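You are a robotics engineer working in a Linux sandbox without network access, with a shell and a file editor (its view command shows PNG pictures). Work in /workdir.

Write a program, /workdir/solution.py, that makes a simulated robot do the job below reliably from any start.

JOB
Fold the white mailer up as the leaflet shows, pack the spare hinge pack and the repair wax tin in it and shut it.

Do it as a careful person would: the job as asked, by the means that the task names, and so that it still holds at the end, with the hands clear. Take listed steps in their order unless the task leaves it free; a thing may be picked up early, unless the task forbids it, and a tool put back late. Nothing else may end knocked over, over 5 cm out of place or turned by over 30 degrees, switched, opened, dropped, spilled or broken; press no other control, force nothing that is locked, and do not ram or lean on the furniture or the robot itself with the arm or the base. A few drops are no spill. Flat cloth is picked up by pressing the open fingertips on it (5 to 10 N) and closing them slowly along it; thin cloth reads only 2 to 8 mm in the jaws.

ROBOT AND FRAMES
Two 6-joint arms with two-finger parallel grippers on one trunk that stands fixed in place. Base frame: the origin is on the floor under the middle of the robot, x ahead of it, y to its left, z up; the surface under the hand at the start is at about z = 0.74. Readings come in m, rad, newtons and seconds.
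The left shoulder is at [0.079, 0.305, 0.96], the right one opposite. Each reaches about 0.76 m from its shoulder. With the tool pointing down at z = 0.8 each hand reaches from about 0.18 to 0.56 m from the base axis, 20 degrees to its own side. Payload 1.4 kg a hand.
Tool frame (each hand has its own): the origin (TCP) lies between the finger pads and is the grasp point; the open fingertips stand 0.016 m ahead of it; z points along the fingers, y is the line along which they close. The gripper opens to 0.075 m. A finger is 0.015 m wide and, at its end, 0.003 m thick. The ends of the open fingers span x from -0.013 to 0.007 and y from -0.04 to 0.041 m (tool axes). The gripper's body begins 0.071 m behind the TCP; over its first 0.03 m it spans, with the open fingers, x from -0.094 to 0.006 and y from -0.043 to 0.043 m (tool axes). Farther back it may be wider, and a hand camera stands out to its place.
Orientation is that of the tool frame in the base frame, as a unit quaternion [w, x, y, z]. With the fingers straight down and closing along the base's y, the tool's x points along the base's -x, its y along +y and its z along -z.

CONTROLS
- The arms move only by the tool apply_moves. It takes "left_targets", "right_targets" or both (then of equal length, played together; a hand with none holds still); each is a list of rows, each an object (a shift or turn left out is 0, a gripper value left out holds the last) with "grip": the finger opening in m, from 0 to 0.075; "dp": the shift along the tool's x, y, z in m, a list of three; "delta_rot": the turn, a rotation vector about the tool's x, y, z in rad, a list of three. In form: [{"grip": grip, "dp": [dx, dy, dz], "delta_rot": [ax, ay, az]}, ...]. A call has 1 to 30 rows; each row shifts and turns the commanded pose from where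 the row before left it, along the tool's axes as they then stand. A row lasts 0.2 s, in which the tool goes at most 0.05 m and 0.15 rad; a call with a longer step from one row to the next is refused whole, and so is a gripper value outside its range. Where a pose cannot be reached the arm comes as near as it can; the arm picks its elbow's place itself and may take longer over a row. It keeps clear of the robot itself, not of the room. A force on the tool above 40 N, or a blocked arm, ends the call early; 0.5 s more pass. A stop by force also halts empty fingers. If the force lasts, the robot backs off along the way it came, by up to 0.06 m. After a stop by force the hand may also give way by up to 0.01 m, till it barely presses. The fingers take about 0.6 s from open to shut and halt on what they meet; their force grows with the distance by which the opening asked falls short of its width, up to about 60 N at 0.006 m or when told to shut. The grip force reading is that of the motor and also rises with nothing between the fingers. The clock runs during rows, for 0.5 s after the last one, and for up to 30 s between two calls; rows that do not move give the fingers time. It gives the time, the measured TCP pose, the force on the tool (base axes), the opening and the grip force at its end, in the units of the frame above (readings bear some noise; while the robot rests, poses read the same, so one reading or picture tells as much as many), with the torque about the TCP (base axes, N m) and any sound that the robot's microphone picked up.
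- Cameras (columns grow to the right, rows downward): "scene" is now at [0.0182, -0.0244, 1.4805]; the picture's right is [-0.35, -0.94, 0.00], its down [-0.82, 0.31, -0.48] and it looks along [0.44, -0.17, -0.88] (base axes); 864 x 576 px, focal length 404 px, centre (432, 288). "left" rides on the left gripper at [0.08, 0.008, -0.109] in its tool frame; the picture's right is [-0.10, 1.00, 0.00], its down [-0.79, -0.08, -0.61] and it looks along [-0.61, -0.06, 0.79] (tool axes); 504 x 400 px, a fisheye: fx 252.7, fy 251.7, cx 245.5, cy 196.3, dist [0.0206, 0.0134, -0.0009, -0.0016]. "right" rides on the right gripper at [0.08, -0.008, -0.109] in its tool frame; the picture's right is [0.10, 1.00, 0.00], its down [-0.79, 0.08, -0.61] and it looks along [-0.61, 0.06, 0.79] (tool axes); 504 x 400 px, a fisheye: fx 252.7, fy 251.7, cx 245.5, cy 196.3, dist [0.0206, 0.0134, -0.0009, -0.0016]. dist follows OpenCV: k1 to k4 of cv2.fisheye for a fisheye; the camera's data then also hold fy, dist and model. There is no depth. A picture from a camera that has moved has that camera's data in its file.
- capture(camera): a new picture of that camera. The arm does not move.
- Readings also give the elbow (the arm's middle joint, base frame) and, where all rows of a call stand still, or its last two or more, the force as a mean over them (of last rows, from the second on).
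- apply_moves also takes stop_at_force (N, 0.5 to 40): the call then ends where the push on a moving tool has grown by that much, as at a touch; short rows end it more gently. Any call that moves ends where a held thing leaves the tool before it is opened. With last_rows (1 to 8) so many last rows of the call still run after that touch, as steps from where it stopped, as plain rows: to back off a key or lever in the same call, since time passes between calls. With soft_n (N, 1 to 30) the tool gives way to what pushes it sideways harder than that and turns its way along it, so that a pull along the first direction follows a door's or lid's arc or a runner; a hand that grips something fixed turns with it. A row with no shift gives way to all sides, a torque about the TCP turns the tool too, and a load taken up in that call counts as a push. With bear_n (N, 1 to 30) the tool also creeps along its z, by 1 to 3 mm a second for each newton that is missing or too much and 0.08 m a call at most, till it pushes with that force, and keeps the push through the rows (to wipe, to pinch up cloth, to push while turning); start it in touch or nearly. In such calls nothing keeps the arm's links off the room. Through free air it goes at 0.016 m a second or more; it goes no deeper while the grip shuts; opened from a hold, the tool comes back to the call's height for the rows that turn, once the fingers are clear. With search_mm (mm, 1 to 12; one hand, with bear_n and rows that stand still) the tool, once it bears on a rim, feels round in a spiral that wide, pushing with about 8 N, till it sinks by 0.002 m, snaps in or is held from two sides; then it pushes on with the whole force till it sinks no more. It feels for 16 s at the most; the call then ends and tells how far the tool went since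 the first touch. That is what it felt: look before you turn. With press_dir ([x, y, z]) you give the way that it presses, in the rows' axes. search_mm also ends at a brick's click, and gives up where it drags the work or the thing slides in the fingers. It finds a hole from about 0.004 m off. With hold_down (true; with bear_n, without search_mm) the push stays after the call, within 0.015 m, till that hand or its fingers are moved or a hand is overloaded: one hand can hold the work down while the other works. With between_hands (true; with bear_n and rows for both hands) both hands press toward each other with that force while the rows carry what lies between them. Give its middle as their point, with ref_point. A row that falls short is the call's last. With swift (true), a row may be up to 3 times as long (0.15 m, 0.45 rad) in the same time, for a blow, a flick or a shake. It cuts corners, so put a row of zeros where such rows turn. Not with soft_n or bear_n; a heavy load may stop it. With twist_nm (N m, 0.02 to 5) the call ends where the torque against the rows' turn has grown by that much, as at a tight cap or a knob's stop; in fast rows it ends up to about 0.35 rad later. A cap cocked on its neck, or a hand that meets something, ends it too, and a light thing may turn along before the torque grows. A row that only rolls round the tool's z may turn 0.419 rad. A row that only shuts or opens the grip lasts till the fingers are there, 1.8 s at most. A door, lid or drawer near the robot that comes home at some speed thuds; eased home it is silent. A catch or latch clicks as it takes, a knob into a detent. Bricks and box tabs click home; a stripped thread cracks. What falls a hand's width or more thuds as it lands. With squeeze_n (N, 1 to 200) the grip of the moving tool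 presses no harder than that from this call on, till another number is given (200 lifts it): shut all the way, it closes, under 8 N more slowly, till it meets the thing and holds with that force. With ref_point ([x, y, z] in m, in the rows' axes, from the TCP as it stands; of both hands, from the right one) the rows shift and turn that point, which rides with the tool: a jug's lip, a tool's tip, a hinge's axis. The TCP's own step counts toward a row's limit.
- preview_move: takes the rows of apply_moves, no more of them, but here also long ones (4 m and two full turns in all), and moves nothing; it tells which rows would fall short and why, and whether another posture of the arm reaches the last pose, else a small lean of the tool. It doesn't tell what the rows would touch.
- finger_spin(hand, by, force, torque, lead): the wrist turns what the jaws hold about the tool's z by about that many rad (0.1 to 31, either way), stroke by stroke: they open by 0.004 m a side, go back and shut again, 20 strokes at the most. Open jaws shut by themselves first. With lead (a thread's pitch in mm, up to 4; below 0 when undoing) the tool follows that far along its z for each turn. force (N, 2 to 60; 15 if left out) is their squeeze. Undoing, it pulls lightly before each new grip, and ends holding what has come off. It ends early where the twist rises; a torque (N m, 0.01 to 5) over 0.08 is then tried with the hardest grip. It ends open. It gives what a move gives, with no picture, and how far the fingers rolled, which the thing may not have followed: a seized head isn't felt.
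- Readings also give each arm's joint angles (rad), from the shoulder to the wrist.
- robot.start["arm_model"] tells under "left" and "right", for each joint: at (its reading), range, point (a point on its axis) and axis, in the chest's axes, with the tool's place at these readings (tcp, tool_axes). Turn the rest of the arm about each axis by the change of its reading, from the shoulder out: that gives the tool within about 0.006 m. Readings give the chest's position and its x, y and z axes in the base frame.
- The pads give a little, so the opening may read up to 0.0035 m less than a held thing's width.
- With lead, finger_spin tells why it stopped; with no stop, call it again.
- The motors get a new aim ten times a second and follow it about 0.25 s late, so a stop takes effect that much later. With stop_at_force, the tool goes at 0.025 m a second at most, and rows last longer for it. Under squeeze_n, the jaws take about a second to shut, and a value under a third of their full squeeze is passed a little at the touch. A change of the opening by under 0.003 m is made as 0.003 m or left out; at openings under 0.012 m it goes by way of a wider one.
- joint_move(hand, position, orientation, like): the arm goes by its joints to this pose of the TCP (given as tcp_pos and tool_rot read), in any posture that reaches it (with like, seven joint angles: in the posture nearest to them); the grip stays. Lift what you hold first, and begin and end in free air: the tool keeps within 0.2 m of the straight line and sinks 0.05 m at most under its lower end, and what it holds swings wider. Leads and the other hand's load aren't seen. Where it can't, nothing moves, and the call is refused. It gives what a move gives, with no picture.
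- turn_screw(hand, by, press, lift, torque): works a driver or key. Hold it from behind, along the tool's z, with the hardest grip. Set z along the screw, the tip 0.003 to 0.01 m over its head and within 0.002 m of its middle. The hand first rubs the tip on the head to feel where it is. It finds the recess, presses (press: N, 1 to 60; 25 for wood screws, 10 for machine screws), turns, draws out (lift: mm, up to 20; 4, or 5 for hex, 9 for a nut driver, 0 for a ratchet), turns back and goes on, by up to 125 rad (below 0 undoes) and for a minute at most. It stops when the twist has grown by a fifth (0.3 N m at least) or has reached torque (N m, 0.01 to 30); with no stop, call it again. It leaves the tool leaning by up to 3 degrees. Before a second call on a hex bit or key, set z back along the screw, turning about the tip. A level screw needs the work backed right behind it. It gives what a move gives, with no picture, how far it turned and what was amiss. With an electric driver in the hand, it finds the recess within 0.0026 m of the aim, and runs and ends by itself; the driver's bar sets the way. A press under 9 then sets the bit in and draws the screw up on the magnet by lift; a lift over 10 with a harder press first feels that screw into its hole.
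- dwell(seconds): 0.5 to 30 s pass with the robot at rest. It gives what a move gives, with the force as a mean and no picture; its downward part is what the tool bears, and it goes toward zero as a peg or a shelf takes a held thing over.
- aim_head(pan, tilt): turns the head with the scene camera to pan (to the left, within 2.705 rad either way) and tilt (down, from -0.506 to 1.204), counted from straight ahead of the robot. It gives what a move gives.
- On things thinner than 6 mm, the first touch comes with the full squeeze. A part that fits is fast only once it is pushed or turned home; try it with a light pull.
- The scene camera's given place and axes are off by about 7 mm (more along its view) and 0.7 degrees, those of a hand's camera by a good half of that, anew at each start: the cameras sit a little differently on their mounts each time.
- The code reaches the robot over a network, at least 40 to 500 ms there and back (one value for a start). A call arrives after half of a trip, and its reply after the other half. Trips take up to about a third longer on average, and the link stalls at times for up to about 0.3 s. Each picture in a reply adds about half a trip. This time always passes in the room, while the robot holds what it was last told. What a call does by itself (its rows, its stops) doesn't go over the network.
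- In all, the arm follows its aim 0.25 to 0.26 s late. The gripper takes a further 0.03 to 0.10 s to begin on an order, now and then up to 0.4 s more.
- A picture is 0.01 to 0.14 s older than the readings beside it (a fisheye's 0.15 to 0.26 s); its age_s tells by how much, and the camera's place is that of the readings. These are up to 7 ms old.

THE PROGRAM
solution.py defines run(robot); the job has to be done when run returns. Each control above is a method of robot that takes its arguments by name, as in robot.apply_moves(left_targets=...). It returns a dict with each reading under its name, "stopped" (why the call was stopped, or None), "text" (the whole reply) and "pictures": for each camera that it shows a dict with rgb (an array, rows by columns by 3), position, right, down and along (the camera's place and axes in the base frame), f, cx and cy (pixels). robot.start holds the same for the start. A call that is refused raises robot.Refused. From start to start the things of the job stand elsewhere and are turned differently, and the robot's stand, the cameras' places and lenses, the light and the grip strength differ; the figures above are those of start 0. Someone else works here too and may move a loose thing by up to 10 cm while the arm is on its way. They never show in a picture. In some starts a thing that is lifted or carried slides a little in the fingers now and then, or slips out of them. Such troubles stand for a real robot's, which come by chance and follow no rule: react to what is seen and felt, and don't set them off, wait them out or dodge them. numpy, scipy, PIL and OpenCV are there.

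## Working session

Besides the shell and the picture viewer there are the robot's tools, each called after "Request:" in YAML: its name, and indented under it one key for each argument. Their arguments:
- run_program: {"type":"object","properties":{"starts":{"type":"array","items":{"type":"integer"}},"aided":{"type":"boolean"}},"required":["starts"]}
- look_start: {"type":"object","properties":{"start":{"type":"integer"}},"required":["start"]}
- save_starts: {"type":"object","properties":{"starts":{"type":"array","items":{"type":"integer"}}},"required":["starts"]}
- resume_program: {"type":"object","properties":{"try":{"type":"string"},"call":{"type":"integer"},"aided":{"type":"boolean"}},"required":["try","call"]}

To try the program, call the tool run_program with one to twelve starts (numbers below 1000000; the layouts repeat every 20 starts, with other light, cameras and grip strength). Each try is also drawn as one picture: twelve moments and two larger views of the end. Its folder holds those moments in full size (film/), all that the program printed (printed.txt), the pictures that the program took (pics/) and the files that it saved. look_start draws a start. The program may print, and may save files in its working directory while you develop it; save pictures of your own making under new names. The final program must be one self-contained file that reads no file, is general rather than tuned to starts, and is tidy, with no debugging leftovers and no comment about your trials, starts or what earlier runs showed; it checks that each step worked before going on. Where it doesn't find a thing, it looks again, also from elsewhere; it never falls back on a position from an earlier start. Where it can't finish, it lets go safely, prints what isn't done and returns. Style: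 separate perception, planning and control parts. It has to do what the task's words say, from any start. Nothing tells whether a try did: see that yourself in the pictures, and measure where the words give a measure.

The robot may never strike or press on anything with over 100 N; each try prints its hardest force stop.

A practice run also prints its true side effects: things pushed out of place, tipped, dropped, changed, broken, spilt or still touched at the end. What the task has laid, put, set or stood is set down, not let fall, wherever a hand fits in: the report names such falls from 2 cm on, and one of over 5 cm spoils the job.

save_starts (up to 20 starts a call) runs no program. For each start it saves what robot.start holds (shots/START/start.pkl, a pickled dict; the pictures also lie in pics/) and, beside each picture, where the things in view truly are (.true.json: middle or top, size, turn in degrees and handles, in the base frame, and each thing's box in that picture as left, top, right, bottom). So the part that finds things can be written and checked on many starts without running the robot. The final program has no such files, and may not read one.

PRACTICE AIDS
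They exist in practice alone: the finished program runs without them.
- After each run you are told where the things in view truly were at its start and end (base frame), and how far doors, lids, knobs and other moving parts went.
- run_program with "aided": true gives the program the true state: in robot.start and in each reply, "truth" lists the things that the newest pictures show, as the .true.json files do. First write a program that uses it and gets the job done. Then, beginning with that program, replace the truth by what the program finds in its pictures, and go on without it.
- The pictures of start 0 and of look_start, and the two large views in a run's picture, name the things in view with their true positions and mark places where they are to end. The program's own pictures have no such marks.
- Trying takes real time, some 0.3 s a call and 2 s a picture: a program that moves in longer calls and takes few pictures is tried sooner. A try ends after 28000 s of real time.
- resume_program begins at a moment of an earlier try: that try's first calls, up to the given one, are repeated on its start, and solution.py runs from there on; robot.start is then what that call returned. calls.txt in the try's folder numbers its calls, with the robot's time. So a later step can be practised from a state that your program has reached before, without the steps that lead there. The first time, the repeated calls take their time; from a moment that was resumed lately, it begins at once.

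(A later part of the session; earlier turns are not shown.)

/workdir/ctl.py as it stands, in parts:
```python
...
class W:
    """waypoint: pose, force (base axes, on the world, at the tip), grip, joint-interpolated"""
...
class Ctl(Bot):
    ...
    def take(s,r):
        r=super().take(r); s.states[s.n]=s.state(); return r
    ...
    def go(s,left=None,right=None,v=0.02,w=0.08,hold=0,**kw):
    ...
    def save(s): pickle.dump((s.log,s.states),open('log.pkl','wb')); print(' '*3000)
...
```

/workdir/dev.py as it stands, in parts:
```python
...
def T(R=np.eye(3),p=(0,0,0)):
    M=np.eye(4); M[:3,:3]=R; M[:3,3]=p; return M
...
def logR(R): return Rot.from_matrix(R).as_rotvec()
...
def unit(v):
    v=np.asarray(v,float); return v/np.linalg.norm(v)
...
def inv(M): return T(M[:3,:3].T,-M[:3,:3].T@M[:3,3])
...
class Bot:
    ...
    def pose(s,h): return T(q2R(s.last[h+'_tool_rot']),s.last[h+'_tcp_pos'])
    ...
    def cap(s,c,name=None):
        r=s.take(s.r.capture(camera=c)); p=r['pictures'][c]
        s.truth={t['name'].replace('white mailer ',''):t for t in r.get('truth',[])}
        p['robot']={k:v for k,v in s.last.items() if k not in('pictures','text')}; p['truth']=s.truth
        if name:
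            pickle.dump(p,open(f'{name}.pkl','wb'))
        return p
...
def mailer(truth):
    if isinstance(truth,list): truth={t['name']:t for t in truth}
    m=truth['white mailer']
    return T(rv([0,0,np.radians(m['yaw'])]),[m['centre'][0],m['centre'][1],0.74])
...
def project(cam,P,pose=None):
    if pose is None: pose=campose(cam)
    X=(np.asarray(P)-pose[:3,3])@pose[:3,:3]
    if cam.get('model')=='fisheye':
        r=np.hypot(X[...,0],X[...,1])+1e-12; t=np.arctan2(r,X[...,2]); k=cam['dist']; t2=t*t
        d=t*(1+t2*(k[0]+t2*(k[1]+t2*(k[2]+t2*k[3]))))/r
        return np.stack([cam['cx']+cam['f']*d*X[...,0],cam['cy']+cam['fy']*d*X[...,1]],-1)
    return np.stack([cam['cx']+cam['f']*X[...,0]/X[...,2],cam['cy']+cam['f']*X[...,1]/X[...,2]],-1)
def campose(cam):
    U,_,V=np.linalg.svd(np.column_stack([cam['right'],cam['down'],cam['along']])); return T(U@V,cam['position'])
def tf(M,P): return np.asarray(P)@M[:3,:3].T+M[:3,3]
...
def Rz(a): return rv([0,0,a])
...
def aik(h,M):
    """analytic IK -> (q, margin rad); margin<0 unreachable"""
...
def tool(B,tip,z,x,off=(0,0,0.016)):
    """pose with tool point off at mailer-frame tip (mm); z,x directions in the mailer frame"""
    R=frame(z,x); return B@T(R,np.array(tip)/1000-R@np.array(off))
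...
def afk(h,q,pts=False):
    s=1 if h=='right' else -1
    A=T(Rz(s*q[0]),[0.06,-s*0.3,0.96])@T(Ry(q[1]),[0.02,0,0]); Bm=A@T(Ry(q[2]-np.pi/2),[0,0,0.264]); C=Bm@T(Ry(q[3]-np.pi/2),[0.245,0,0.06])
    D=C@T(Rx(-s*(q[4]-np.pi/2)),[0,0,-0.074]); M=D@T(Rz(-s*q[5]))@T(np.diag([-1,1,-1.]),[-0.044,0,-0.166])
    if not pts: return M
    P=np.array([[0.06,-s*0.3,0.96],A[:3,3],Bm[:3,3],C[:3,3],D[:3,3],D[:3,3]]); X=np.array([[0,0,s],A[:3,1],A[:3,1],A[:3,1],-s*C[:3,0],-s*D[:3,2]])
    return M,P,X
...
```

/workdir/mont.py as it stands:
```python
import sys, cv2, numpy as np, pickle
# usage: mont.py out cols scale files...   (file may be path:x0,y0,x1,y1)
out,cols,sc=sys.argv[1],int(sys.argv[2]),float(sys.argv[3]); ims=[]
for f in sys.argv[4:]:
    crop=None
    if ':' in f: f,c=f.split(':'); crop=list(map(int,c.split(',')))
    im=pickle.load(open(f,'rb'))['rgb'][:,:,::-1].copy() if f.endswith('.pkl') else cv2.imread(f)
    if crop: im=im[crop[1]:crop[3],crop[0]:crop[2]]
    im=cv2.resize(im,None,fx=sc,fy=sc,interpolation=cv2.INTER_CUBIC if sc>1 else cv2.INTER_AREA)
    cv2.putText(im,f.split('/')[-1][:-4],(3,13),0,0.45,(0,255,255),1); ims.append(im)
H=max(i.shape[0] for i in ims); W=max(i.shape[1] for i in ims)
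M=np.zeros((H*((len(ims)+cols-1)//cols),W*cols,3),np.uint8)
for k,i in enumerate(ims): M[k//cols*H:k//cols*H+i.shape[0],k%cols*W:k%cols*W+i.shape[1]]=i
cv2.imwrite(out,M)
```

View /workdir/tmp/leaf.png

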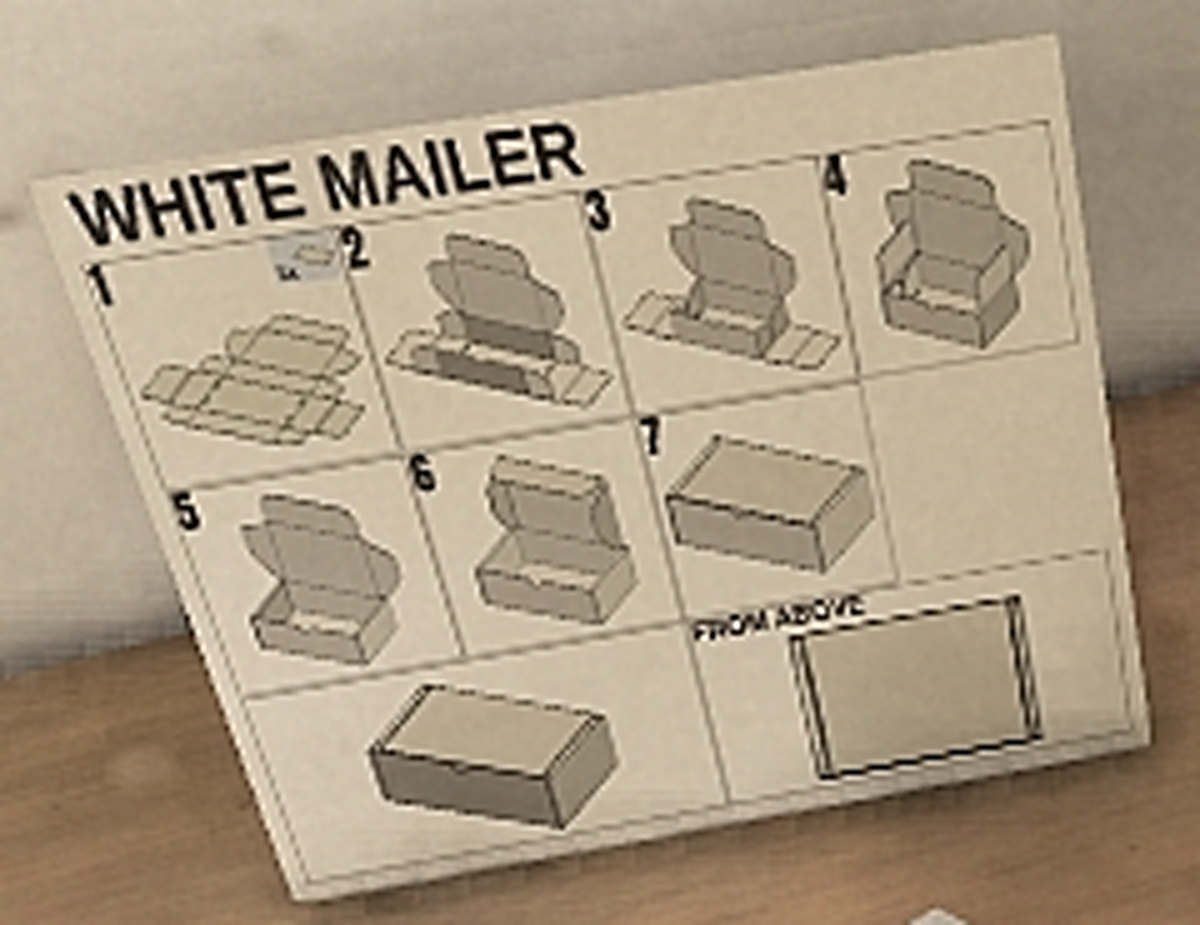

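View /workdir/runs/013_start7/film.png

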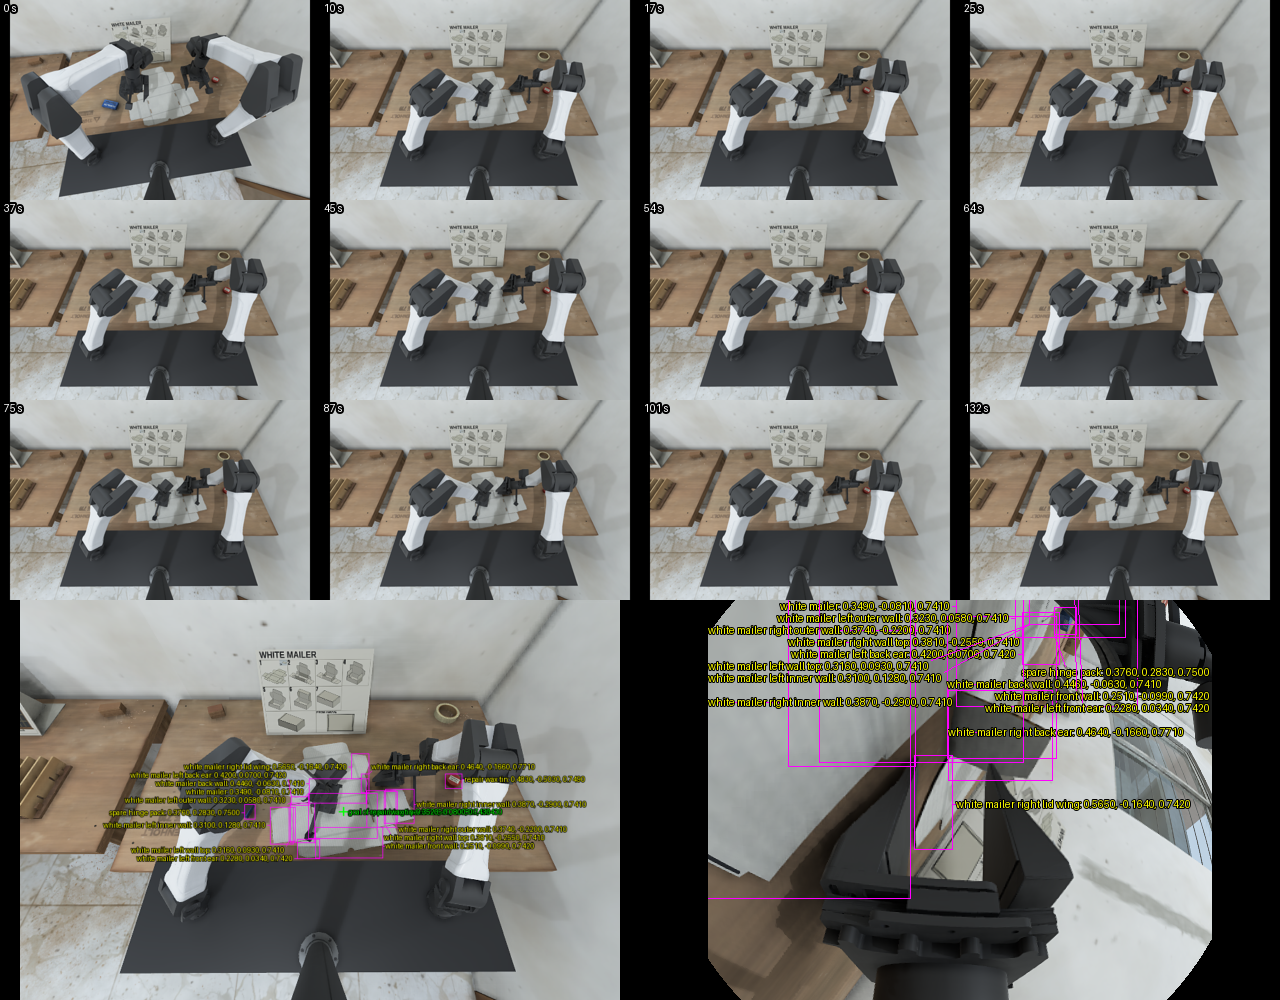

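```bash
cd /workdir && cat > body.py <<'EOF'
"""sphere model of the arm"""
from dev import *
def grip_spheres(w=0.0):
    S=[]
    for s in (-1,1):
        for z,xs,r,y in ((12,(-3,),4,2),(2,(-3,),5,3),(-10,(-2,-13),6,4),(-22,(-3,-16,-28),8,5),(-36,(-5,-22,-40),10,8),(-52,(-7,-30,-62),12,13)):
            S+=[(x,s*(y+w*500),z,r) for x in xs]
    S+=[(x,y,-80,18) for x in (-78,-44,-10) for y in (-28,0,28)]
    S+=[(-44,0,z,31) for z in (-105,-130,-160)]
    S+=[(x,0,-127,12) for x in (0,25,50,70)]+[(94,0,-122,21)]
    return np.array(S,float)/1000
def spheres(h,M,w=0.0):
    q,_=aik(h,M); _,P,X=afk(h,q,True); G=grip_spheres(w)
    S=[np.c_[tf(M,G[:,:3]),G[:,3]]]
    for a,b,r,n in ((P[1],P[2],0.04,5),(P[2],P[3],0.04,6),(P[3],P[4],0.04,3)):
        S.append(np.c_[a+(b-a)*np.linspace(0,1,n)[:,None],np.full(n,r)])
    return np.vstack(S)
def gap(A,Bs): return (np.linalg.norm(A[:,None,:3]-Bs[None,:,:3],axis=-1)-A[:,None,3]-Bs[None,:,3]).min()
def plate_gap(S):
    S=S[:-14]; lo=np.array([-0.078,-0.405,0.86]); hi=np.array([0.145,0.405,0.893])
    return (np.linalg.norm(S[:,:3]-np.clip(S[:,:3],lo,hi),axis=1)-S[:,3]).min()
def floor_gap(S,z=0.74): return (S[:,2]-S[:,3]).min()-z
CAM={h:T(np.linalg.svd(A)[0]@np.linalg.svd(A)[2],p) for h,A,p in (('left',np.array([[-0.10,1.00,0.00],[-0.79,-0.08,-0.61],[-0.61,-0.06,0.79]]).T,[0.08,0.008,-0.109]),('right',np.array([[0.10,1.00,0.00],[-0.79,0.08,-0.61],[-0.61,0.06,0.79]]).T,[0.08,-0.008,-0.109]))}
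EOF
cat > solution.py <<'EOF'
import sys; sys.path.insert(0,'/workdir')
from ctl import *
from body import *
def run(robot):
    b=Ctl(robot)
    try: body(b,robot)
    except RuntimeError as e: print(e)
    b.save()
def body(b,robot):
    B=mailer(robot.start['truth']); rng=np.random.default_rng(1)
    b.take(robot.aim_head(pan=0,tilt=1.1))
    park={h:afk(h,np.array([-0.9,0.0,1.9,1.2,1.57,0.0])) for h in H}
    b.go(left=W(park['left'],j=True),right=W(park['right'],j=True),w=0.12,v=0.045)
    b.cap('scene','s0')
    b.take(robot.aim_head(pan=0.3,tilt=1.2)); b.cap('scene','s1')
    b.take(robot.aim_head(pan=-0.3,tilt=0.9)); b.cap('scene','s2')
    b.take(robot.aim_head(pan=0,tilt=1.1)); b.cap('scene','s3')
    for h in H:
        n=0
        while n<26:
            tip=[rng.uniform(-200,200),rng.uniform(-110,170),rng.uniform(35,130)]
            z=unit([rng.uniform(-1,1),rng.uniform(-0.7,1),-1]); a=rng.uniform(0,6.3)
            M=tool(B,tip,z,[np.cos(a),np.sin(a),0]); q,m=aik(h,M)
            if m<0.06: continue
            C=inv(B)@M@CAM[h]; d=C[:3,:3]@unit([0,-0.3,1])
            if d[2]>-0.6: continue
            hit=C[:3,3]-d*C[2,3]/d[2]
            if np.hypot(hit[0],hit[1]-0.04)>0.16: continue
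            q0=b.qd[h]; ok=True
            for u in np.linspace(0,1,12):
                S=spheres(h,afk(h,q0+(q-q0)*u),0.075)
                if floor_gap(S)<0.022 or plate_gap(S)<0.04 or S[:,0].max()>0.6: ok=False
            if not ok: continue
            b.go(**{h:W(M,j=True,g=0.075 if n%3==0 else 0.0)},w=0.12,v=0.045,hold=2)
            p=b.cap(h); p['sg']=b.sg[h].copy(); pickle.dump(p,open(f'{h}{n:02d}.pkl','wb')); n+=1
        b.go(**{h:W(park[h],j=True)},w=0.12,v=0.045)
EOF
python dry.py 11 && python dry.py 7 && python dry.py 18; python -c "
from dev import *
print(afk('right',np.array([-0.9,0.0,1.9,1.2,1.57,0.0])))"; rm -f tmp/left*.pkl tmp/right*.pkl
```

```text
[[-0.6211  0.7833  0.0265  0.2076]
 [ 0.7826  0.6216 -0.0321 -0.4858]
 [-0.0416  0.0008 -0.9991  0.96  ]
 [ 0.      0.      0.      1.    ]]
```

Request:
run_program:
  starts: [11,7,18]
  aided: true

```text
start 11: the program ran to its end; ended at 289 s after 120 calls; force stops 0; side effects: none; picture: runs/014_start11/film.png
truly, at the start (base frame, m): white mailer middle [0.395, 0.06, 0.741], turned -97.0 degrees; spare hinge pack middle [0.352, 0.373, 0.75], turned -128.0 degrees; white mailer inside top [0.399, 0.06, 0.743], turned -97.0 degrees; repair wax tin middle [0.491, -0.223, 0.749], turned -63.0 degrees; white mailer left front ear middle [0.315, 0.207, 0.741], turned to -0.0 degrees (shut 90.0, open 0.0); white mailer front wall middle [0.297, 0.073, 0.741], turned to 0.0 degrees (shut 90.0, open 0.0); white mailer left outer wall middle [0.413, 0.2, 0.741], turned to 0.0 degrees (shut 90.0, open 0.0); white mailer left wall top middle [0.418, 0.236, 0.741], turned to 0.0 degrees (shut 90.0, open 0.0); white mailer left inner wall middle [0.422, 0.271, 0.741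], turned to 0.0 degrees (shut 90.0, open 0.0); white mailer left back ear middle [0.509, 0.181, 0.741], turned to 0.0 degrees (shut 90.0, open 0.0); white mailer right front ear middle [0.28, -0.061, 0.741], turned to -0.0 degrees (shut 90.0, open 0.0); white mailer back wall middle [0.493, 0.048, 0.741], turned to -0.0 degrees (shut 90.0, open 0.0); white mailer right outer wall middle [0.376, -0.079, 0.741], turned to 0.0 degrees (shut 90.0, open 0.0); white mailer right inner wall middle [0.367, -0.15, 0.741], turned to 0.0 degrees (shut 90.0, open 0.0); white mailer right wall top middle [0.372, -0.115, 0.741], turned to 0.0 degrees (shut 90.0, open 0.0); white mailer right back ear middle [0.474, -0.086, 0.741], turned to 0.0 degrees (shut 90.0, open 0.0)
truly, at the end (base frame, m): white mailer middle [0.395, 0.06, 0.741], turned -97.0 degrees; spare hinge pack middle [0.352, 0.373, 0.75], turned -128.0 degrees; white mailer inside top [0.399, 0.06, 0.743], turned -97.0 degrees; repair wax tin middle [0.491, -0.223, 0.749], turned -63.0 degrees; white mailer left front ear middle [0.315, 0.207, 0.741], turned to -0.0 degrees (shut 90.0, open 0.0); white mailer left inner wall middle [0.422, 0.271, 0.741], turned to 0.0 degrees (shut 90.0, open 0.0); white mailer left wall top middle [0.418, 0.236, 0.741], turned to 0.0 degrees (shut 90.0, open 0.0); white mailer left outer wall middle [0.413, 0.2, 0.741], turned to 0.0 degrees (shut 90.0, open 0.0); white mailer right inner wall middle [0.367, -0.15, 0.741], turned to 0.0 degrees (shut 90.0, open 0.0)
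truly, parts that move: white mailer left front ear turns from 90 (shut) to 0 (open) degrees: -0 at the start, -0 to -0 on the way, -0 at the end; white mailer front wall turns from 90 (shut) to 0 (open) degrees: 0 at the start, 0 to 0 on the way, 0 at the end; white mailer left outer wall turns from 90 (shut) to 0 (open) degrees: 0 at the start, 0 to 0 on the way, 0 at the end; white mailer left wall top turns from 90 (shut) to 0 (open) degrees: 0 at the start, 0 to 0 on the way, 0 at the end; white mailer left inner wall turns from 90 (shut) to 0 (open) degrees: 0 at the start, 0 to 0 on the way, 0 at the end; white mailer left back ear turns from 90 (shut) to 0 (open) degrees: 0 at the start, 0 to 0 on the way, 0 at the end; white mailer right front ear turns from 90 (shut) to 0 (open) degrees: -0 at the start, -0 to -0 on the way, -0 at the end; white mailer back wall turns from 90 (shut) to 0 (open) degrees: -0 at the start, -0 to -0 on the way, -0 at the end

start 7: the program ran to its end; ended at 239 s after 116 calls; force stops 0; side effects: none; picture: runs/014_start7/film.png
truly, at the start (base frame, m): white mailer middle [0.348, -0.082, 0.741], turned -80.0 degrees; spare hinge pack middle [0.376, 0.283, 0.75], turned 69.0 degrees; white mailer inside top [0.352, -0.081, 0.743], turned -80.0 degrees; repair wax tin middle [0.483, -0.503, 0.749], turned -126.0 degrees; white mailer right front ear middle [0.274, -0.231, 0.741], turned to -0.0 degrees (shut 90.0, open 0.0); white mailer right outer wall middle [0.371, -0.221, 0.741], turned to 0.0 degrees (shut 90.0, open 0.0); white mailer right wall top middle [0.377, -0.256, 0.741], turned to 0.0 degrees (shut 90.0, open 0.0); white mailer right inner wall middle [0.383, -0.291, 0.741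], turned to 0.0 degrees (shut 90.0, open 0.0); white mailer left wall top middle [0.318, 0.093, 0.741], turned to 0.0 degrees (shut 90.0, open 0.0); white mailer left outer wall middle [0.324, 0.057, 0.741], turned to 0.0 degrees (shut 90.0, open 0.0); white mailer left front ear middle [0.229, 0.035, 0.741], turned to -0.0 degrees (shut 90.0, open 0.0); white mailer left inner wall middle [0.313, 0.127, 0.741], turned to 0.0 degrees (shut 90.0, open 0.0); white mailer right back ear middle [0.467, -0.199, 0.741], turned to 0.0 degrees (shut 90.0, open 0.0); white mailer front wall middle [0.25, -0.098, 0.741], turned to 0.0 degrees (shut 90.0, open 0.0); white mailer left back ear middle [0.422, 0.067, 0.741], turned to 0.0 degrees (shut 90.0, open 0.0); white mailer back wall middle [0.446, -0.065, 0.741], turned to -0.0 degrees (shut 90.0, open 0.0)
truly, at the end (base frame, m): white mailer middle [0.348, -0.082, 0.741], turned -80.0 degrees; spare hinge pack middle [0.376, 0.283, 0.75], turned 69.0 degrees; white mailer inside top [0.352, -0.081, 0.743], turned -80.0 degrees; repair wax tin middle [0.483, -0.503, 0.749], turned -126.0 degrees; white mailer right inner wall middle [0.383, -0.291, 0.741], turned to 0.0 degrees (shut 90.0, open 0.0); white mailer right front ear middle [0.274, -0.231, 0.741], turned to -0.0 degrees (shut 90.0, open 0.0); white mailer right wall top middle [0.377, -0.256, 0.741], turned to 0.0 degrees (shut 90.0, open 0.0); white mailer right outer wall middle [0.371, -0.221, 0.741], turned to 0.0 degrees (shut 90.0, open 0.0); white mailer left inner wall middle [0.313, 0.127, 0.741], turned to 0.0 degrees (shut 90.0, open 0.0); white mailer right back ear middle [0.467, -0.199, 0.741], turned to 0.0 degrees (shut 90.0, open 0.0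); white mailer left wall top middle [0.318, 0.093, 0.741], turned to 0.0 degrees (shut 90.0, open 0.0); white mailer front wall middle [0.25, -0.098, 0.741], turned to 0.0 degrees (shut 90.0, open 0.0)
truly, parts that move: white mailer right front ear turns from 90 (shut) to 0 (open) degrees: -0 at the start, -0 to -0 on the way, -0 at the end; white mailer right outer wall turns from 90 (shut) to 0 (open) degrees: 0 at the start, 0 to 0 on the way, 0 at the end; white mailer right wall top turns from 90 (shut) to 0 (open) degrees: 0 at the start, 0 to 0 on the way, 0 at the end; white mailer right inner wall turns from 90 (shut) to 0 (open) degrees: 0 at the start, 0 to 0 on the way, 0 at the end; white mailer left wall top turns from 90 (shut) to 0 (open) degrees: 0 at the start, 0 to 0 on the way, 0 at the end; white mailer left outer wall turns from 90 (shut) to 0 (open) degrees: 0 at the start, 0 to 0 on the way, 0 at the end; white mailer left front ear turns from 90 (shut) to 0 (open) degrees: -0 at the start, -0 to -0 on the way, -0 at the end; white mailer left inner wall turns from 90 (shut) to 0 (open) degrees: 0 at the start, 0 to 0 on the way, 0 at the end

start 18: the program ran to its end; ended at 239 s after 118 calls; force stops 0; side effects: none; picture: runs/014_start18/film.png
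truly, at the start (base frame, m): white mailer middle [0.373, -0.054, 0.741], turned -112.0 degrees; spare hinge pack middle [0.419, 0.353, 0.75], turned -174.0 degrees; white mailer inside top [0.377, -0.056, 0.743], turned -112.0 degrees; repair wax tin middle [0.286, -0.386, 0.749], turned 161.0 degrees; white mailer left front ear middle [0.334, 0.108, 0.741], turned to -0.0 degrees (shut 90.0, open 0.0); white mailer right outer wall middle [0.32, -0.185, 0.741], turned to 0.0 degrees (shut 90.0, open 0.0); white mailer right front ear middle [0.231, -0.142, 0.741], turned to -0.0 degrees (shut 90.0, open 0.0); white mailer right wall top middle [0.306, -0.218, 0.741], turned to 0.0 degrees (shut 90.0, open 0.0); white mailer left outer wall middle [0.426, 0.076, 0.741], turned to 0.0 degrees (shut 90.0, open 0.0); white mailer left wall top middle [0.44, 0.109, 0.741], turned to 0.0 degrees (shut 90.0, open 0.0); white mailer left inner wall middle [0.453, 0.142, 0.741], turned to 0.0 degrees (shut 90.0, open 0.0); white mailer front wall middle [0.282, -0.017, 0.741], turned to 0.0 degrees (shut 90.0, open 0.0); white mailer right inner wall middle [0.293, -0.251, 0.741], turned to 0.0 degrees (shut 90.0, open 0.0); white mailer right back ear middle [0.412, -0.216, 0.741], turned to 0.0 degrees (shut 90.0, open 0.0); white mailer back wall middle [0.465, -0.092, 0.741], turned to -0.0 degrees (shut 90.0, open 0.0); white mailer left back ear middle [0.515, 0.033, 0.741], turned to 0.0 degrees (shut 90.0, open 0.0)
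truly, at the end (base frame, m): white mailer middle [0.373, -0.054, 0.741], turned -112.0 degrees; spare hinge pack middle [0.419, 0.353, 0.75], turned -174.0 degrees; white mailer inside top [0.377, -0.056, 0.743], turned -112.0 degrees; repair wax tin middle [0.286, -0.386, 0.749], turned 161.0 degrees; white mailer right inner wall middle [0.293, -0.251, 0.741], turned to 0.0 degrees (shut 90.0, open 0.0); white mailer right wall top middle [0.306, -0.218, 0.741], turned to 0.0 degrees (shut 90.0, open 0.0); white mailer right outer wall middle [0.32, -0.185, 0.741], turned to 0.0 degrees (shut 90.0, open 0.0); white mailer right back ear middle [0.412, -0.216, 0.741], turned to 0.0 degrees (shut 90.0, open 0.0); white mailer right front ear middle [0.231, -0.142, 0.741], turned to -0.0 degrees (shut 90.0, open 0.0); white mailer left front ear middle [0.334, 0.108, 0.741], turned to -0.0 degrees (shut 90.0, open 0.0)
truly, parts that move: white mailer left front ear turns from 90 (shut) to 0 (open) degrees: -0 at the start, -0 to -0 on the way, -0 at the end; white mailer right outer wall turns from 90 (shut) to 0 (open) degrees: 0 at the start, 0 to 0 on the way, 0 at the end; white mailer right front ear turns from 90 (shut) to 0 (open) degrees: -0 at the start, -0 to -0 on the way, -0 at the end; white mailer right wall top turns from 90 (shut) to 0 (open) degrees: 0 at the start, 0 to 0 on the way, 0 at the end; white mailer left outer wall turns from 90 (shut) to 0 (open) degrees: 0 at the start, 0 to 0 on the way, 0 at the end; white mailer left wall top turns from 90 (shut) to 0 (open) degrees: 0 at the start, 0 to 0 on the way, 0 at the end; white mailer left inner wall turns from 90 (shut) to 0 (open) degrees: 0 at the start, 0 to 0 on the way, 0 at the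 end; white mailer front wall turns from 90 (shut) to 0 (open) degrees: 0 at the start, 0 to 0 on the way, 0 at the end
```

```bash
cd /workdir && cat > fit.py <<'EOF'
from dev import *
from body import CAM
from scipy.ndimage import map_coordinates, gaussian_filter
def outline_half():
    return [[(12,-131.4),(140,-131.4)],[(140,-128.5),(168.5,-118)],[(168.5,-118),(168.5,-68)],[(172,-66),(180,-66)],[(182,-62),(241,-62)],[(241.5,-60),(241.5,60)],[(182,62),(241,62)],
            [(168.5,68),(168.5,118)],[(168.5,118),(140,128.5)],[(154,205),(154,238)],[(154,238),(100,257)],[(93,265),(93,300)],[(70,320),(0,320)]]
def draw(p,B,pose=None,sc=1):
    im=cv2.resize(p['rgb'][:,:,::-1],None,fx=sc,fy=sc,interpolation=cv2.INTER_CUBIC).copy()
    for s in (-1,1):
        for seg in outline_half():
            a,b=np.array(seg,float); P=a+(b-a)*np.linspace(0,1,8)[:,None]; P=np.c_[P*[s,1],np.full(8,3)]/1000
            uv=project(p,tf(B,P),pose); cv2.polylines(im,[np.round((uv+0.5)*sc*16-8).astype(np.int32)],False,(0,0,255),1,cv2.LINE_AA,4)
    return im
EOF
python - <<'EOF'
from fit import *
ims=[]
for n in ['left00','left01','left02','left05','right00','right01','right02','right07']:
    p=pickle.load(open(f'runs/014_start11/{n}.pkl','rb')); B=T(Rz(np.radians(-97)),[0.395,0.06,0.74])
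    ims.append(cv2.resize(draw(p,B),None,fx=0.75,fy=0.75,interpolation=cv2.INTER_AREA))
print({k:v for k,v in p.items() if k not in('rgb','robot','truth')})
cv2.imwrite('tmp/a.png',np.vstack([np.hstack(ims[:4]),np.hstack(ims[4:])]))
EOF
```

```text
{'position': array([0.3666, 0.0451, 0.9507]), 'right': array([-0.03  , -0.8775,  0.4787]), 'down': array([-0.989 ,  0.0954,  0.1128]), 'along': array([-0.1446, -0.4701, -0.8707]), 'f': 252.7, 'cx': 245.5, 'cy': 196.3, 'fy': 251.7, 'dist': array([ 0.0206,  0.0134, -0.0009, -0.0016]), 'model': 'fisheye', 'age_s': 0.187, 'sg': array([ 1.,  1.,  1.,  1.,  1., -1.])}
```

View /workdir/tmp/a.png

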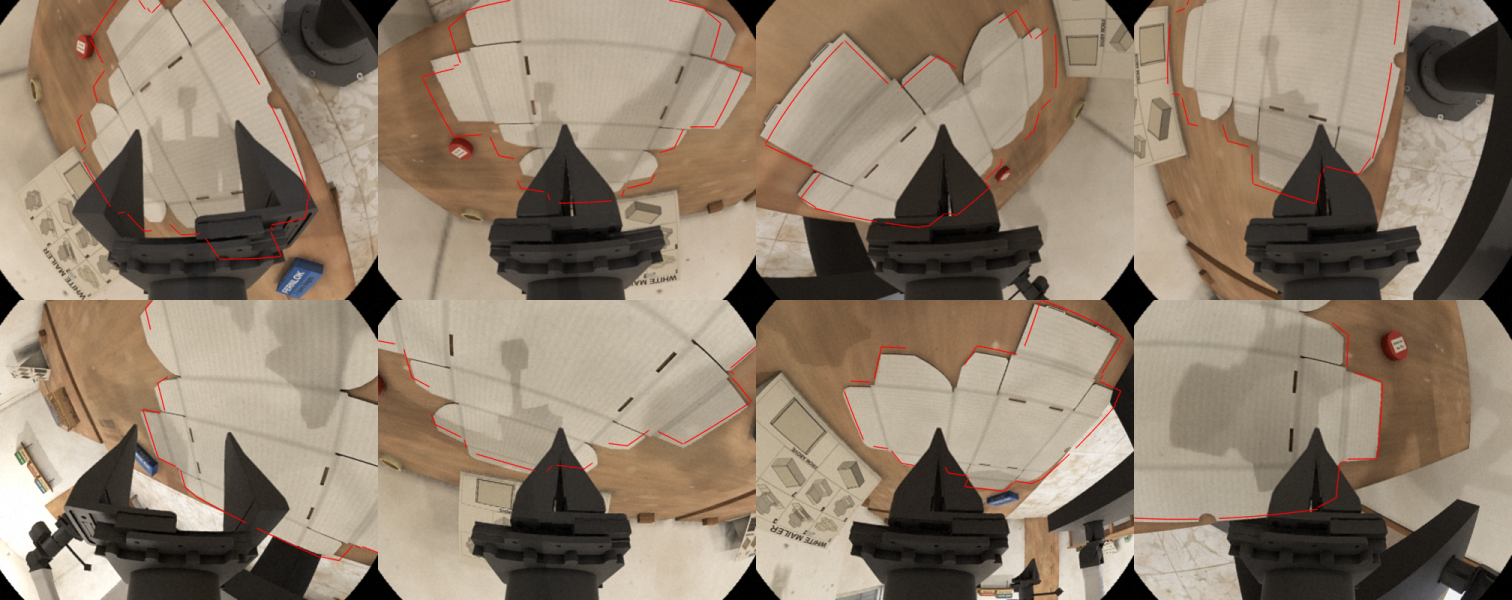

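```bash
cd /workdir && python mont.py tmp/a.png 2 2.2 runs/014_start11/right02.pkl:160,0,504,240 runs/014_start11/left02.pkl:0,20,344,260
```

```text
(no output)
```

View /workdir/tmp/a.png

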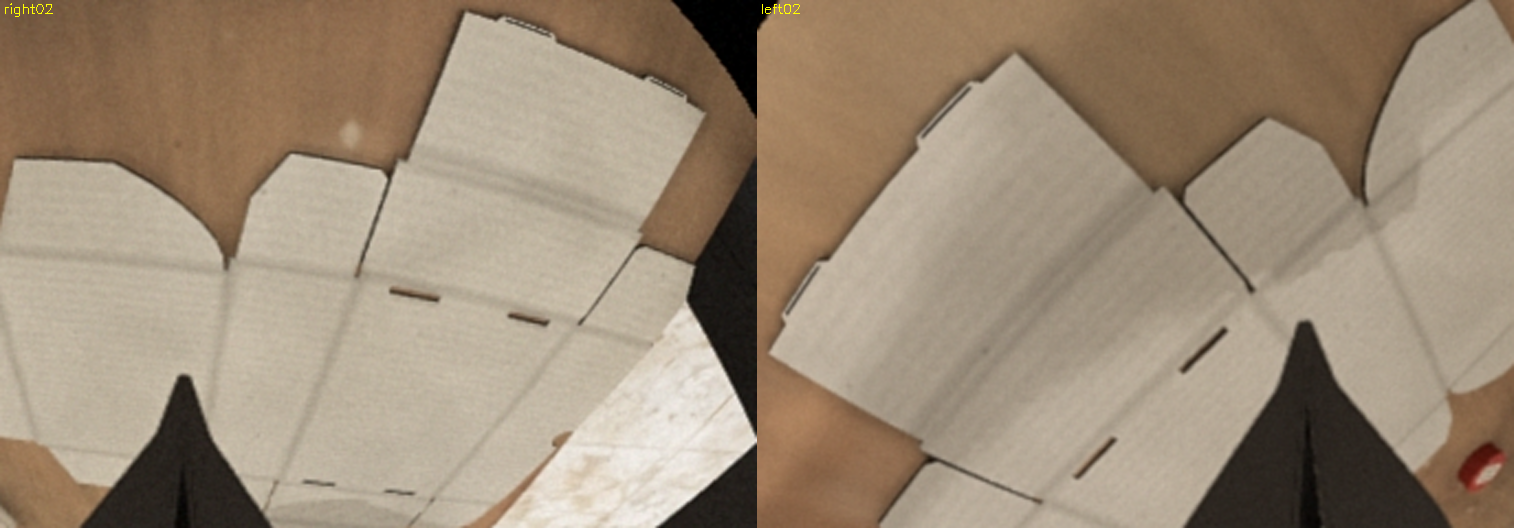

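```bash
cd /workdir && cat >> fit.py <<'EOF'
def sample(segs,step=6.0):
    P=[];N=[]
    for a,b in segs:   # inside on the left of a->b
        a,b=np.array(a,float),np.array(b,float); L=np.linalg.norm(b-a); n=max(1,int(L/step)); t=(b-a)/L
        for i in range(n): P.append(a+(b-a)*(i+0.5)/n); N.append([t[1],-t[0]])
    P=np.array(P); N=np.array(N); P=np.vstack([P,P*[-1,1]]); N=np.vstack([N,N*[-1,1]])
    return np.c_[P,np.full(len(P),3)]/1000,np.c_[N,np.zeros(len(N))]
def D6(x): return T(rv(x[3:]),x[:3])
def edgefit(p,pose,P,N,sig=(14,10,7,5,3.5,2.5,1.5,1,1),prior=(0.01,0.08),ret=False):
    """pose of camera in the mailer frame"""
    G=np.log(gaussian_filter(p['rgb'][:,:,2].astype(float),0.7)+25); Hh,Ww=G.shape
    x=np.zeros(6); Pi=np.diag([prior[0]**-2]*3+[prior[1]**-2]*3); Tn=np.cross([0,0,1],N)
    for sg in sig:
        C=pose@D6(x); uv=project(p,P,C); t=project(p,P+Tn*1e-3,C)-uv; o=project(p,P+N*1e-3,C)-uv
        n=np.c_[t[:,1],-t[:,0]]; n/=np.linalg.norm(n,axis=1,keepdims=True); n*=np.sign((n*o).sum(1))[:,None]
        ok=(uv[:,0]>4)&(uv[:,0]<Ww-5)&(uv[:,1]>4)&(uv[:,1]<Hh-5)&(np.hypot(uv[:,0]-p['cx'],uv[:,1]-p['cy'])<(270 if 'fy' in p else 1e9))
        s=np.arange(-3*sg-2,3*sg+2.1,0.5); S=uv[:,None]+s[None,:,None]*n[:,None]
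        g=map_coordinates(G,[S[...,1],S[...,0]],order=1,mode='nearest'); lin=np.exp(g)
        r=np.clip((g[:,:-4]-g[:,4:])-0.08,0,0.5)*(lin[:,:-4]-lin[:,4:])/np.percentile(np.exp(G),90); s=s[2:-2]
        w=np.clip(r,0,None)**1.5*np.exp(-0.5*(s/sg)**2); m=w.sum(1); d=(w*s).sum(1)/(m+1e-9); wt=m/(m+0.02)*ok
        wt=wt*np.minimum(1,np.linalg.norm(t,axis=1)/0.8)
        Jm=np.stack([((project(p,P,pose@D6(x+e*1e-5))-uv)*n).sum(1)/1e-5 for e in np.eye(6)],1)
        dx=np.zeros(6)
        for _ in range(4):
            e=d-Jm@dx; W=wt/(1+(e/sg/0.7)**2)/max(sg,1)**2; A=Jm.T@(W[:,None]*Jm)+Pi
            dx=np.linalg.solve(A,Jm.T@(W*d)-Pi@x)
        x=x+dx
    good=(wt>0.3)&(abs(e)<1.5)
    if ret: return pose@D6(x),A,good,e,np.abs((n*o).sum(1))
    return pose@D6(x),A,good.sum(),ok.sum(),np.sqrt((e[good]**2).mean())
TRUE={11:T(Rz(np.radians(-97)),[0.395,0.06,0.74]),7:T(Rz(np.radians(-80)),[0.348,-0.082,0.74]),18:T(Rz(np.radians(-112)),[0.373,-0.054,0.74])}
EOF
cat > tmp/f1.py <<'EOF'
import sys; sys.path.insert(0,'/workdir')
from fit import *
P,N=sample([s for seg in outline_half() for s in [seg]])
acc=0;wt=0; out={}
for st in (11,7,18):
  for h in ('left','right'):
    x0=np.eye(4)
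    for n in range(26):
        p=pickle.load(open(f'runs/014_start{st}/{h}{n:02d}.pkl','rb')); C0=inv(TRUE[st])@campose(p)
        C,A,g,o,rms=edgefit(p,C0,P,N); D=inv(C0)@C; out[st,h,n]=C
        sd=np.sqrt(np.diag(np.linalg.inv(A)))
        if n<6: print(st,h,n,g,o,round(rms,2),np.round(D[:3,3]*1000,1),np.round(np.degrees(logR(D[:3,:3])),1),np.round(sd[:3]*1000,1))
pickle.dump(out,open('tmp/poses.pkl','wb'))
EOF
python tmp/f1.py
```

```text
11 left 0 94 203 0.4 [-2.7 -4.9 -8.1] [-2.2 -2.5 -3. ] [1.7 2.4 0.7]
11 left 1 113 184 0.5 [-23.5 -10.1   1.5] [-4.8  1.6 -3.2] [1.6 0.9 0.6]
11 left 2 117 232 0.52 [-4.4 15.9 -3.8] [2.4 3.4 0.8] [1.  0.7 0.3]
11 left 3 81 120 0.55 [-11.8  17.6   4.2] [-1.1  4.2 -1.1] [2.9 2.2 2.8]
11 left 4 79 152 0.36 [-7.9 -1.3 -0.5] [-2.1  6.1  1.7] [1.3 1.4 0.4]
11 left 5 77 143 0.26 [  1.    0.4 -11.4] [-0.2 -2.4 -3.4] [3.3 2.6 2.8]
11 right 0 66 133 0.37 [  5.7  -9.5 -12.3] [-1.3  0.   1. ] [2.5 3.3 1.3]
11 right 1 91 133 0.4 [ 0.5 -0.1 -5.4] [ 1.8 -0.4  0.2] [1.9 0.8 0.6]
11 right 2 101 228 0.55 [-4.3 -5.4 -7.1] [-0.3  0.6  1.9] [1.2 0.8 0.5]
11 right 3 87 113 0.48 [-1.1  6.  -9.1] [ 1.4 -0.5  0.4] [3.7 1.2 1. ]
11 right 4 43 118 0.23 [ 6.6 -0.2 -1.4] [0.9 0.4 1. ] [3.7 5.5 4.1]
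11 right 5 55 117 0.33 [ 3.5 -2.  -6.7] [-0.  -1.2 -0.4] [3.1 3.3 1.4]
7 left 0 61 200 0.61 [22.4 -1.9 21.9] [ 3.3 -0.4  3.9] [2.4 2.3 0.6]
7 left 1 102 151 0.38 [9.3 2.4 0.4] [1.3 1.6 2.8] [1.5 1.1 1.1]
7 left 2 117 232 0.54 [ 12.  -13.4  -9.3] [ 3.1 -5.4 -0.7] [1.1 0.8 0.4]
7 left 3 101 140 0.41 [  8.8 -17.2  -1.5] [ 1.3 -6.4  2.6] [0.9 0.7 0.2]
7 left 4 121 232 0.32 [14.8 -8.1 -8. ] [ 4.4 -0.9  4.1] [1.  1.1 0.5]
7 left 5 115 215 0.37 [ 8.2  7.8 -8.3] [4.1 1.6 4.6] [0.7 1.5 0.3]
7 right 0 114 221 0.42 [-3.6  4.3 -0.8] [ 0.4  0.2 -0.7] [1.1 0.8 0.5]
7 right 1 134 179 0.54 [1.3 4.8 1.9] [-0.4 -0.5 -1.2] [1.  1.  0.2]
7 right 2 80 112 0.48 [-1.   0.2  1.7] [-0.9  0.2 -1.7] [3.2 1.2 0.9]
7 right 3 74 117 0.3 [-4.5 -1.3 -3.4] [-0.8  0.9 -0.8] [3.5 4.  1.8]
7 right 4 78 105 0.49 [0.6 3.4 1.8] [-0.7 -0.3 -1.2] [2.9 2.8 1.2]
7 right 5 81 134 0.32 [2.7 0.7 1.6] [-1.1 -1.1 -0.5] [3.1 1.4 0.8]
18 left 0 96 207 0.46 [7.5 1.3 3.8] [-0.3  1.3  2.7] [1.4 2.1 0.7]
18 left 1 97 215 0.5 [ 6.4  2.9 -0.1] [2.5 1.1 2.7] [1.8 0.9 0.4]
18 left 2 117 232 0.53 [ 4.3 -6.8 -0.2] [-1.  -2.6 -1.8] [0.9 0.7 0.3]
18 left 3 89 135 0.28 [1.1 1.9 2.8] [-1.1  1.4  2.5] [2.8 2.1 2.4]
18 left 4 61 109 0.41 [ 0.8  1.9 -4.3] [-0.7  0.4  1.3] [7.8 1.6 0.9]
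18 left 5 56 114 0.46 [ 1.7  0.7 -2.8] [-1.   0.7  1.5] [7.2 3.7 0.8]
18 right 0 55 113 0.49 [ 8.2 -3.6  2.5] [-2.7 -1.1  2. ] [3.2 2.9 1.5]
18 right 1 96 131 0.34 [7.2 7.3 1.5] [-0.3 -3.   0.7] [3.9 2.3 1.7]
18 right 2 67 78 0.46 [ 7.   0.6 -0.9] [-2.3 -1.   2.6] [2.1 0.6 0.7]
18 right 3 106 132 0.48 [10.9  4.8  0.9] [ 1.1 -3.5  1.4] [2.7 2.  1.4]
18 right 4 90 159 0.41 [ 4.1 12.2 -3.7] [ 1.2 -3.   1.2] [2.1 0.8 0.7]
18 right 5 111 172 0.49 [ 8.5  8.  -0.2] [ 0.2 -4.   1. ] [1.1 1.2 0.3]
```

```bash
cd /workdir && cat > tmp/f2.py <<'EOF'
import sys; sys.path.insert(0,'/workdir')
from fit import *
out=pickle.load(open('tmp/poses.pkl','rb')); res=0.0004
xs=np.arange(0.06,0.26,res); ys=np.arange(0.335,-0.145,-res); X,Y=np.meshgrid(xs,ys)
acc=np.zeros(X.shape); wt=np.zeros(X.shape)
for (st,h,n),C in out.items():
    p=pickle.load(open(f'runs/014_start{st}/{h}{n:02d}.pkl','rb')); G=p['rgb'][:,:,2].astype(np.float32); 
    m=np.ones(G.shape,np.float32); cv2.fillPoly(m,[np.array([[150,150],[350,150],[440,270],[440,400],[70,400],[70,270]] if n%3==0 else [[235,155],[255,155],[370,310],[370,400],[130,400],[130,310]])],0)
    for s in (-1,1):
        P=np.stack([s*X,Y,np.full_like(X,0.003)],-1); uv=project(p,P,C).astype(np.float32)
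        im=cv2.remap(G,uv[...,0],uv[...,1],cv2.INTER_CUBIC); d=np.linalg.norm(P-C[:3,3],axis=-1)
        w=cv2.remap(m,uv[...,0],uv[...,1],cv2.INTER_LINEAR)*(np.hypot(uv[...,0]-245,uv[...,1]-196)<250)*(C[2,3]/d**2)**4
        acc+=w*im; wt+=w
A=acc/(wt+1e-9); np.save('tmp/avg.npy',A)
sc=1.3; im=cv2.cvtColor(cv2.resize(np.clip(A*1.4,0,255).astype(np.uint8),None,fx=sc,fy=sc),cv2.COLOR_GRAY2BGR)
px=lambda x,y:(int((x/1000-0.06)/res*sc),int((0.335-y/1000)/res*sc))
for x in range(60,261,20):
    for y in range(-140,331,20): cv2.drawMarker(im,px(x,y),(0,0,255),cv2.MARKER_CROSS,7)
    cv2.putText(im,str(x),px(x,325),0,0.4,(0,255,255)); cv2.putText(im,str(x),px(x,-142),0,0.4,(0,255,255))
for y in range(-140,331,20): cv2.putText(im,str(y),px(248,y),0,0.4,(0,255,255))
h=im.shape[0]//2
cv2.imwrite('tmp/a.png',np.hstack([im[:h],im[h:2*h]]))
EOF
python tmp/f2.py
```

```text
(no output)
```

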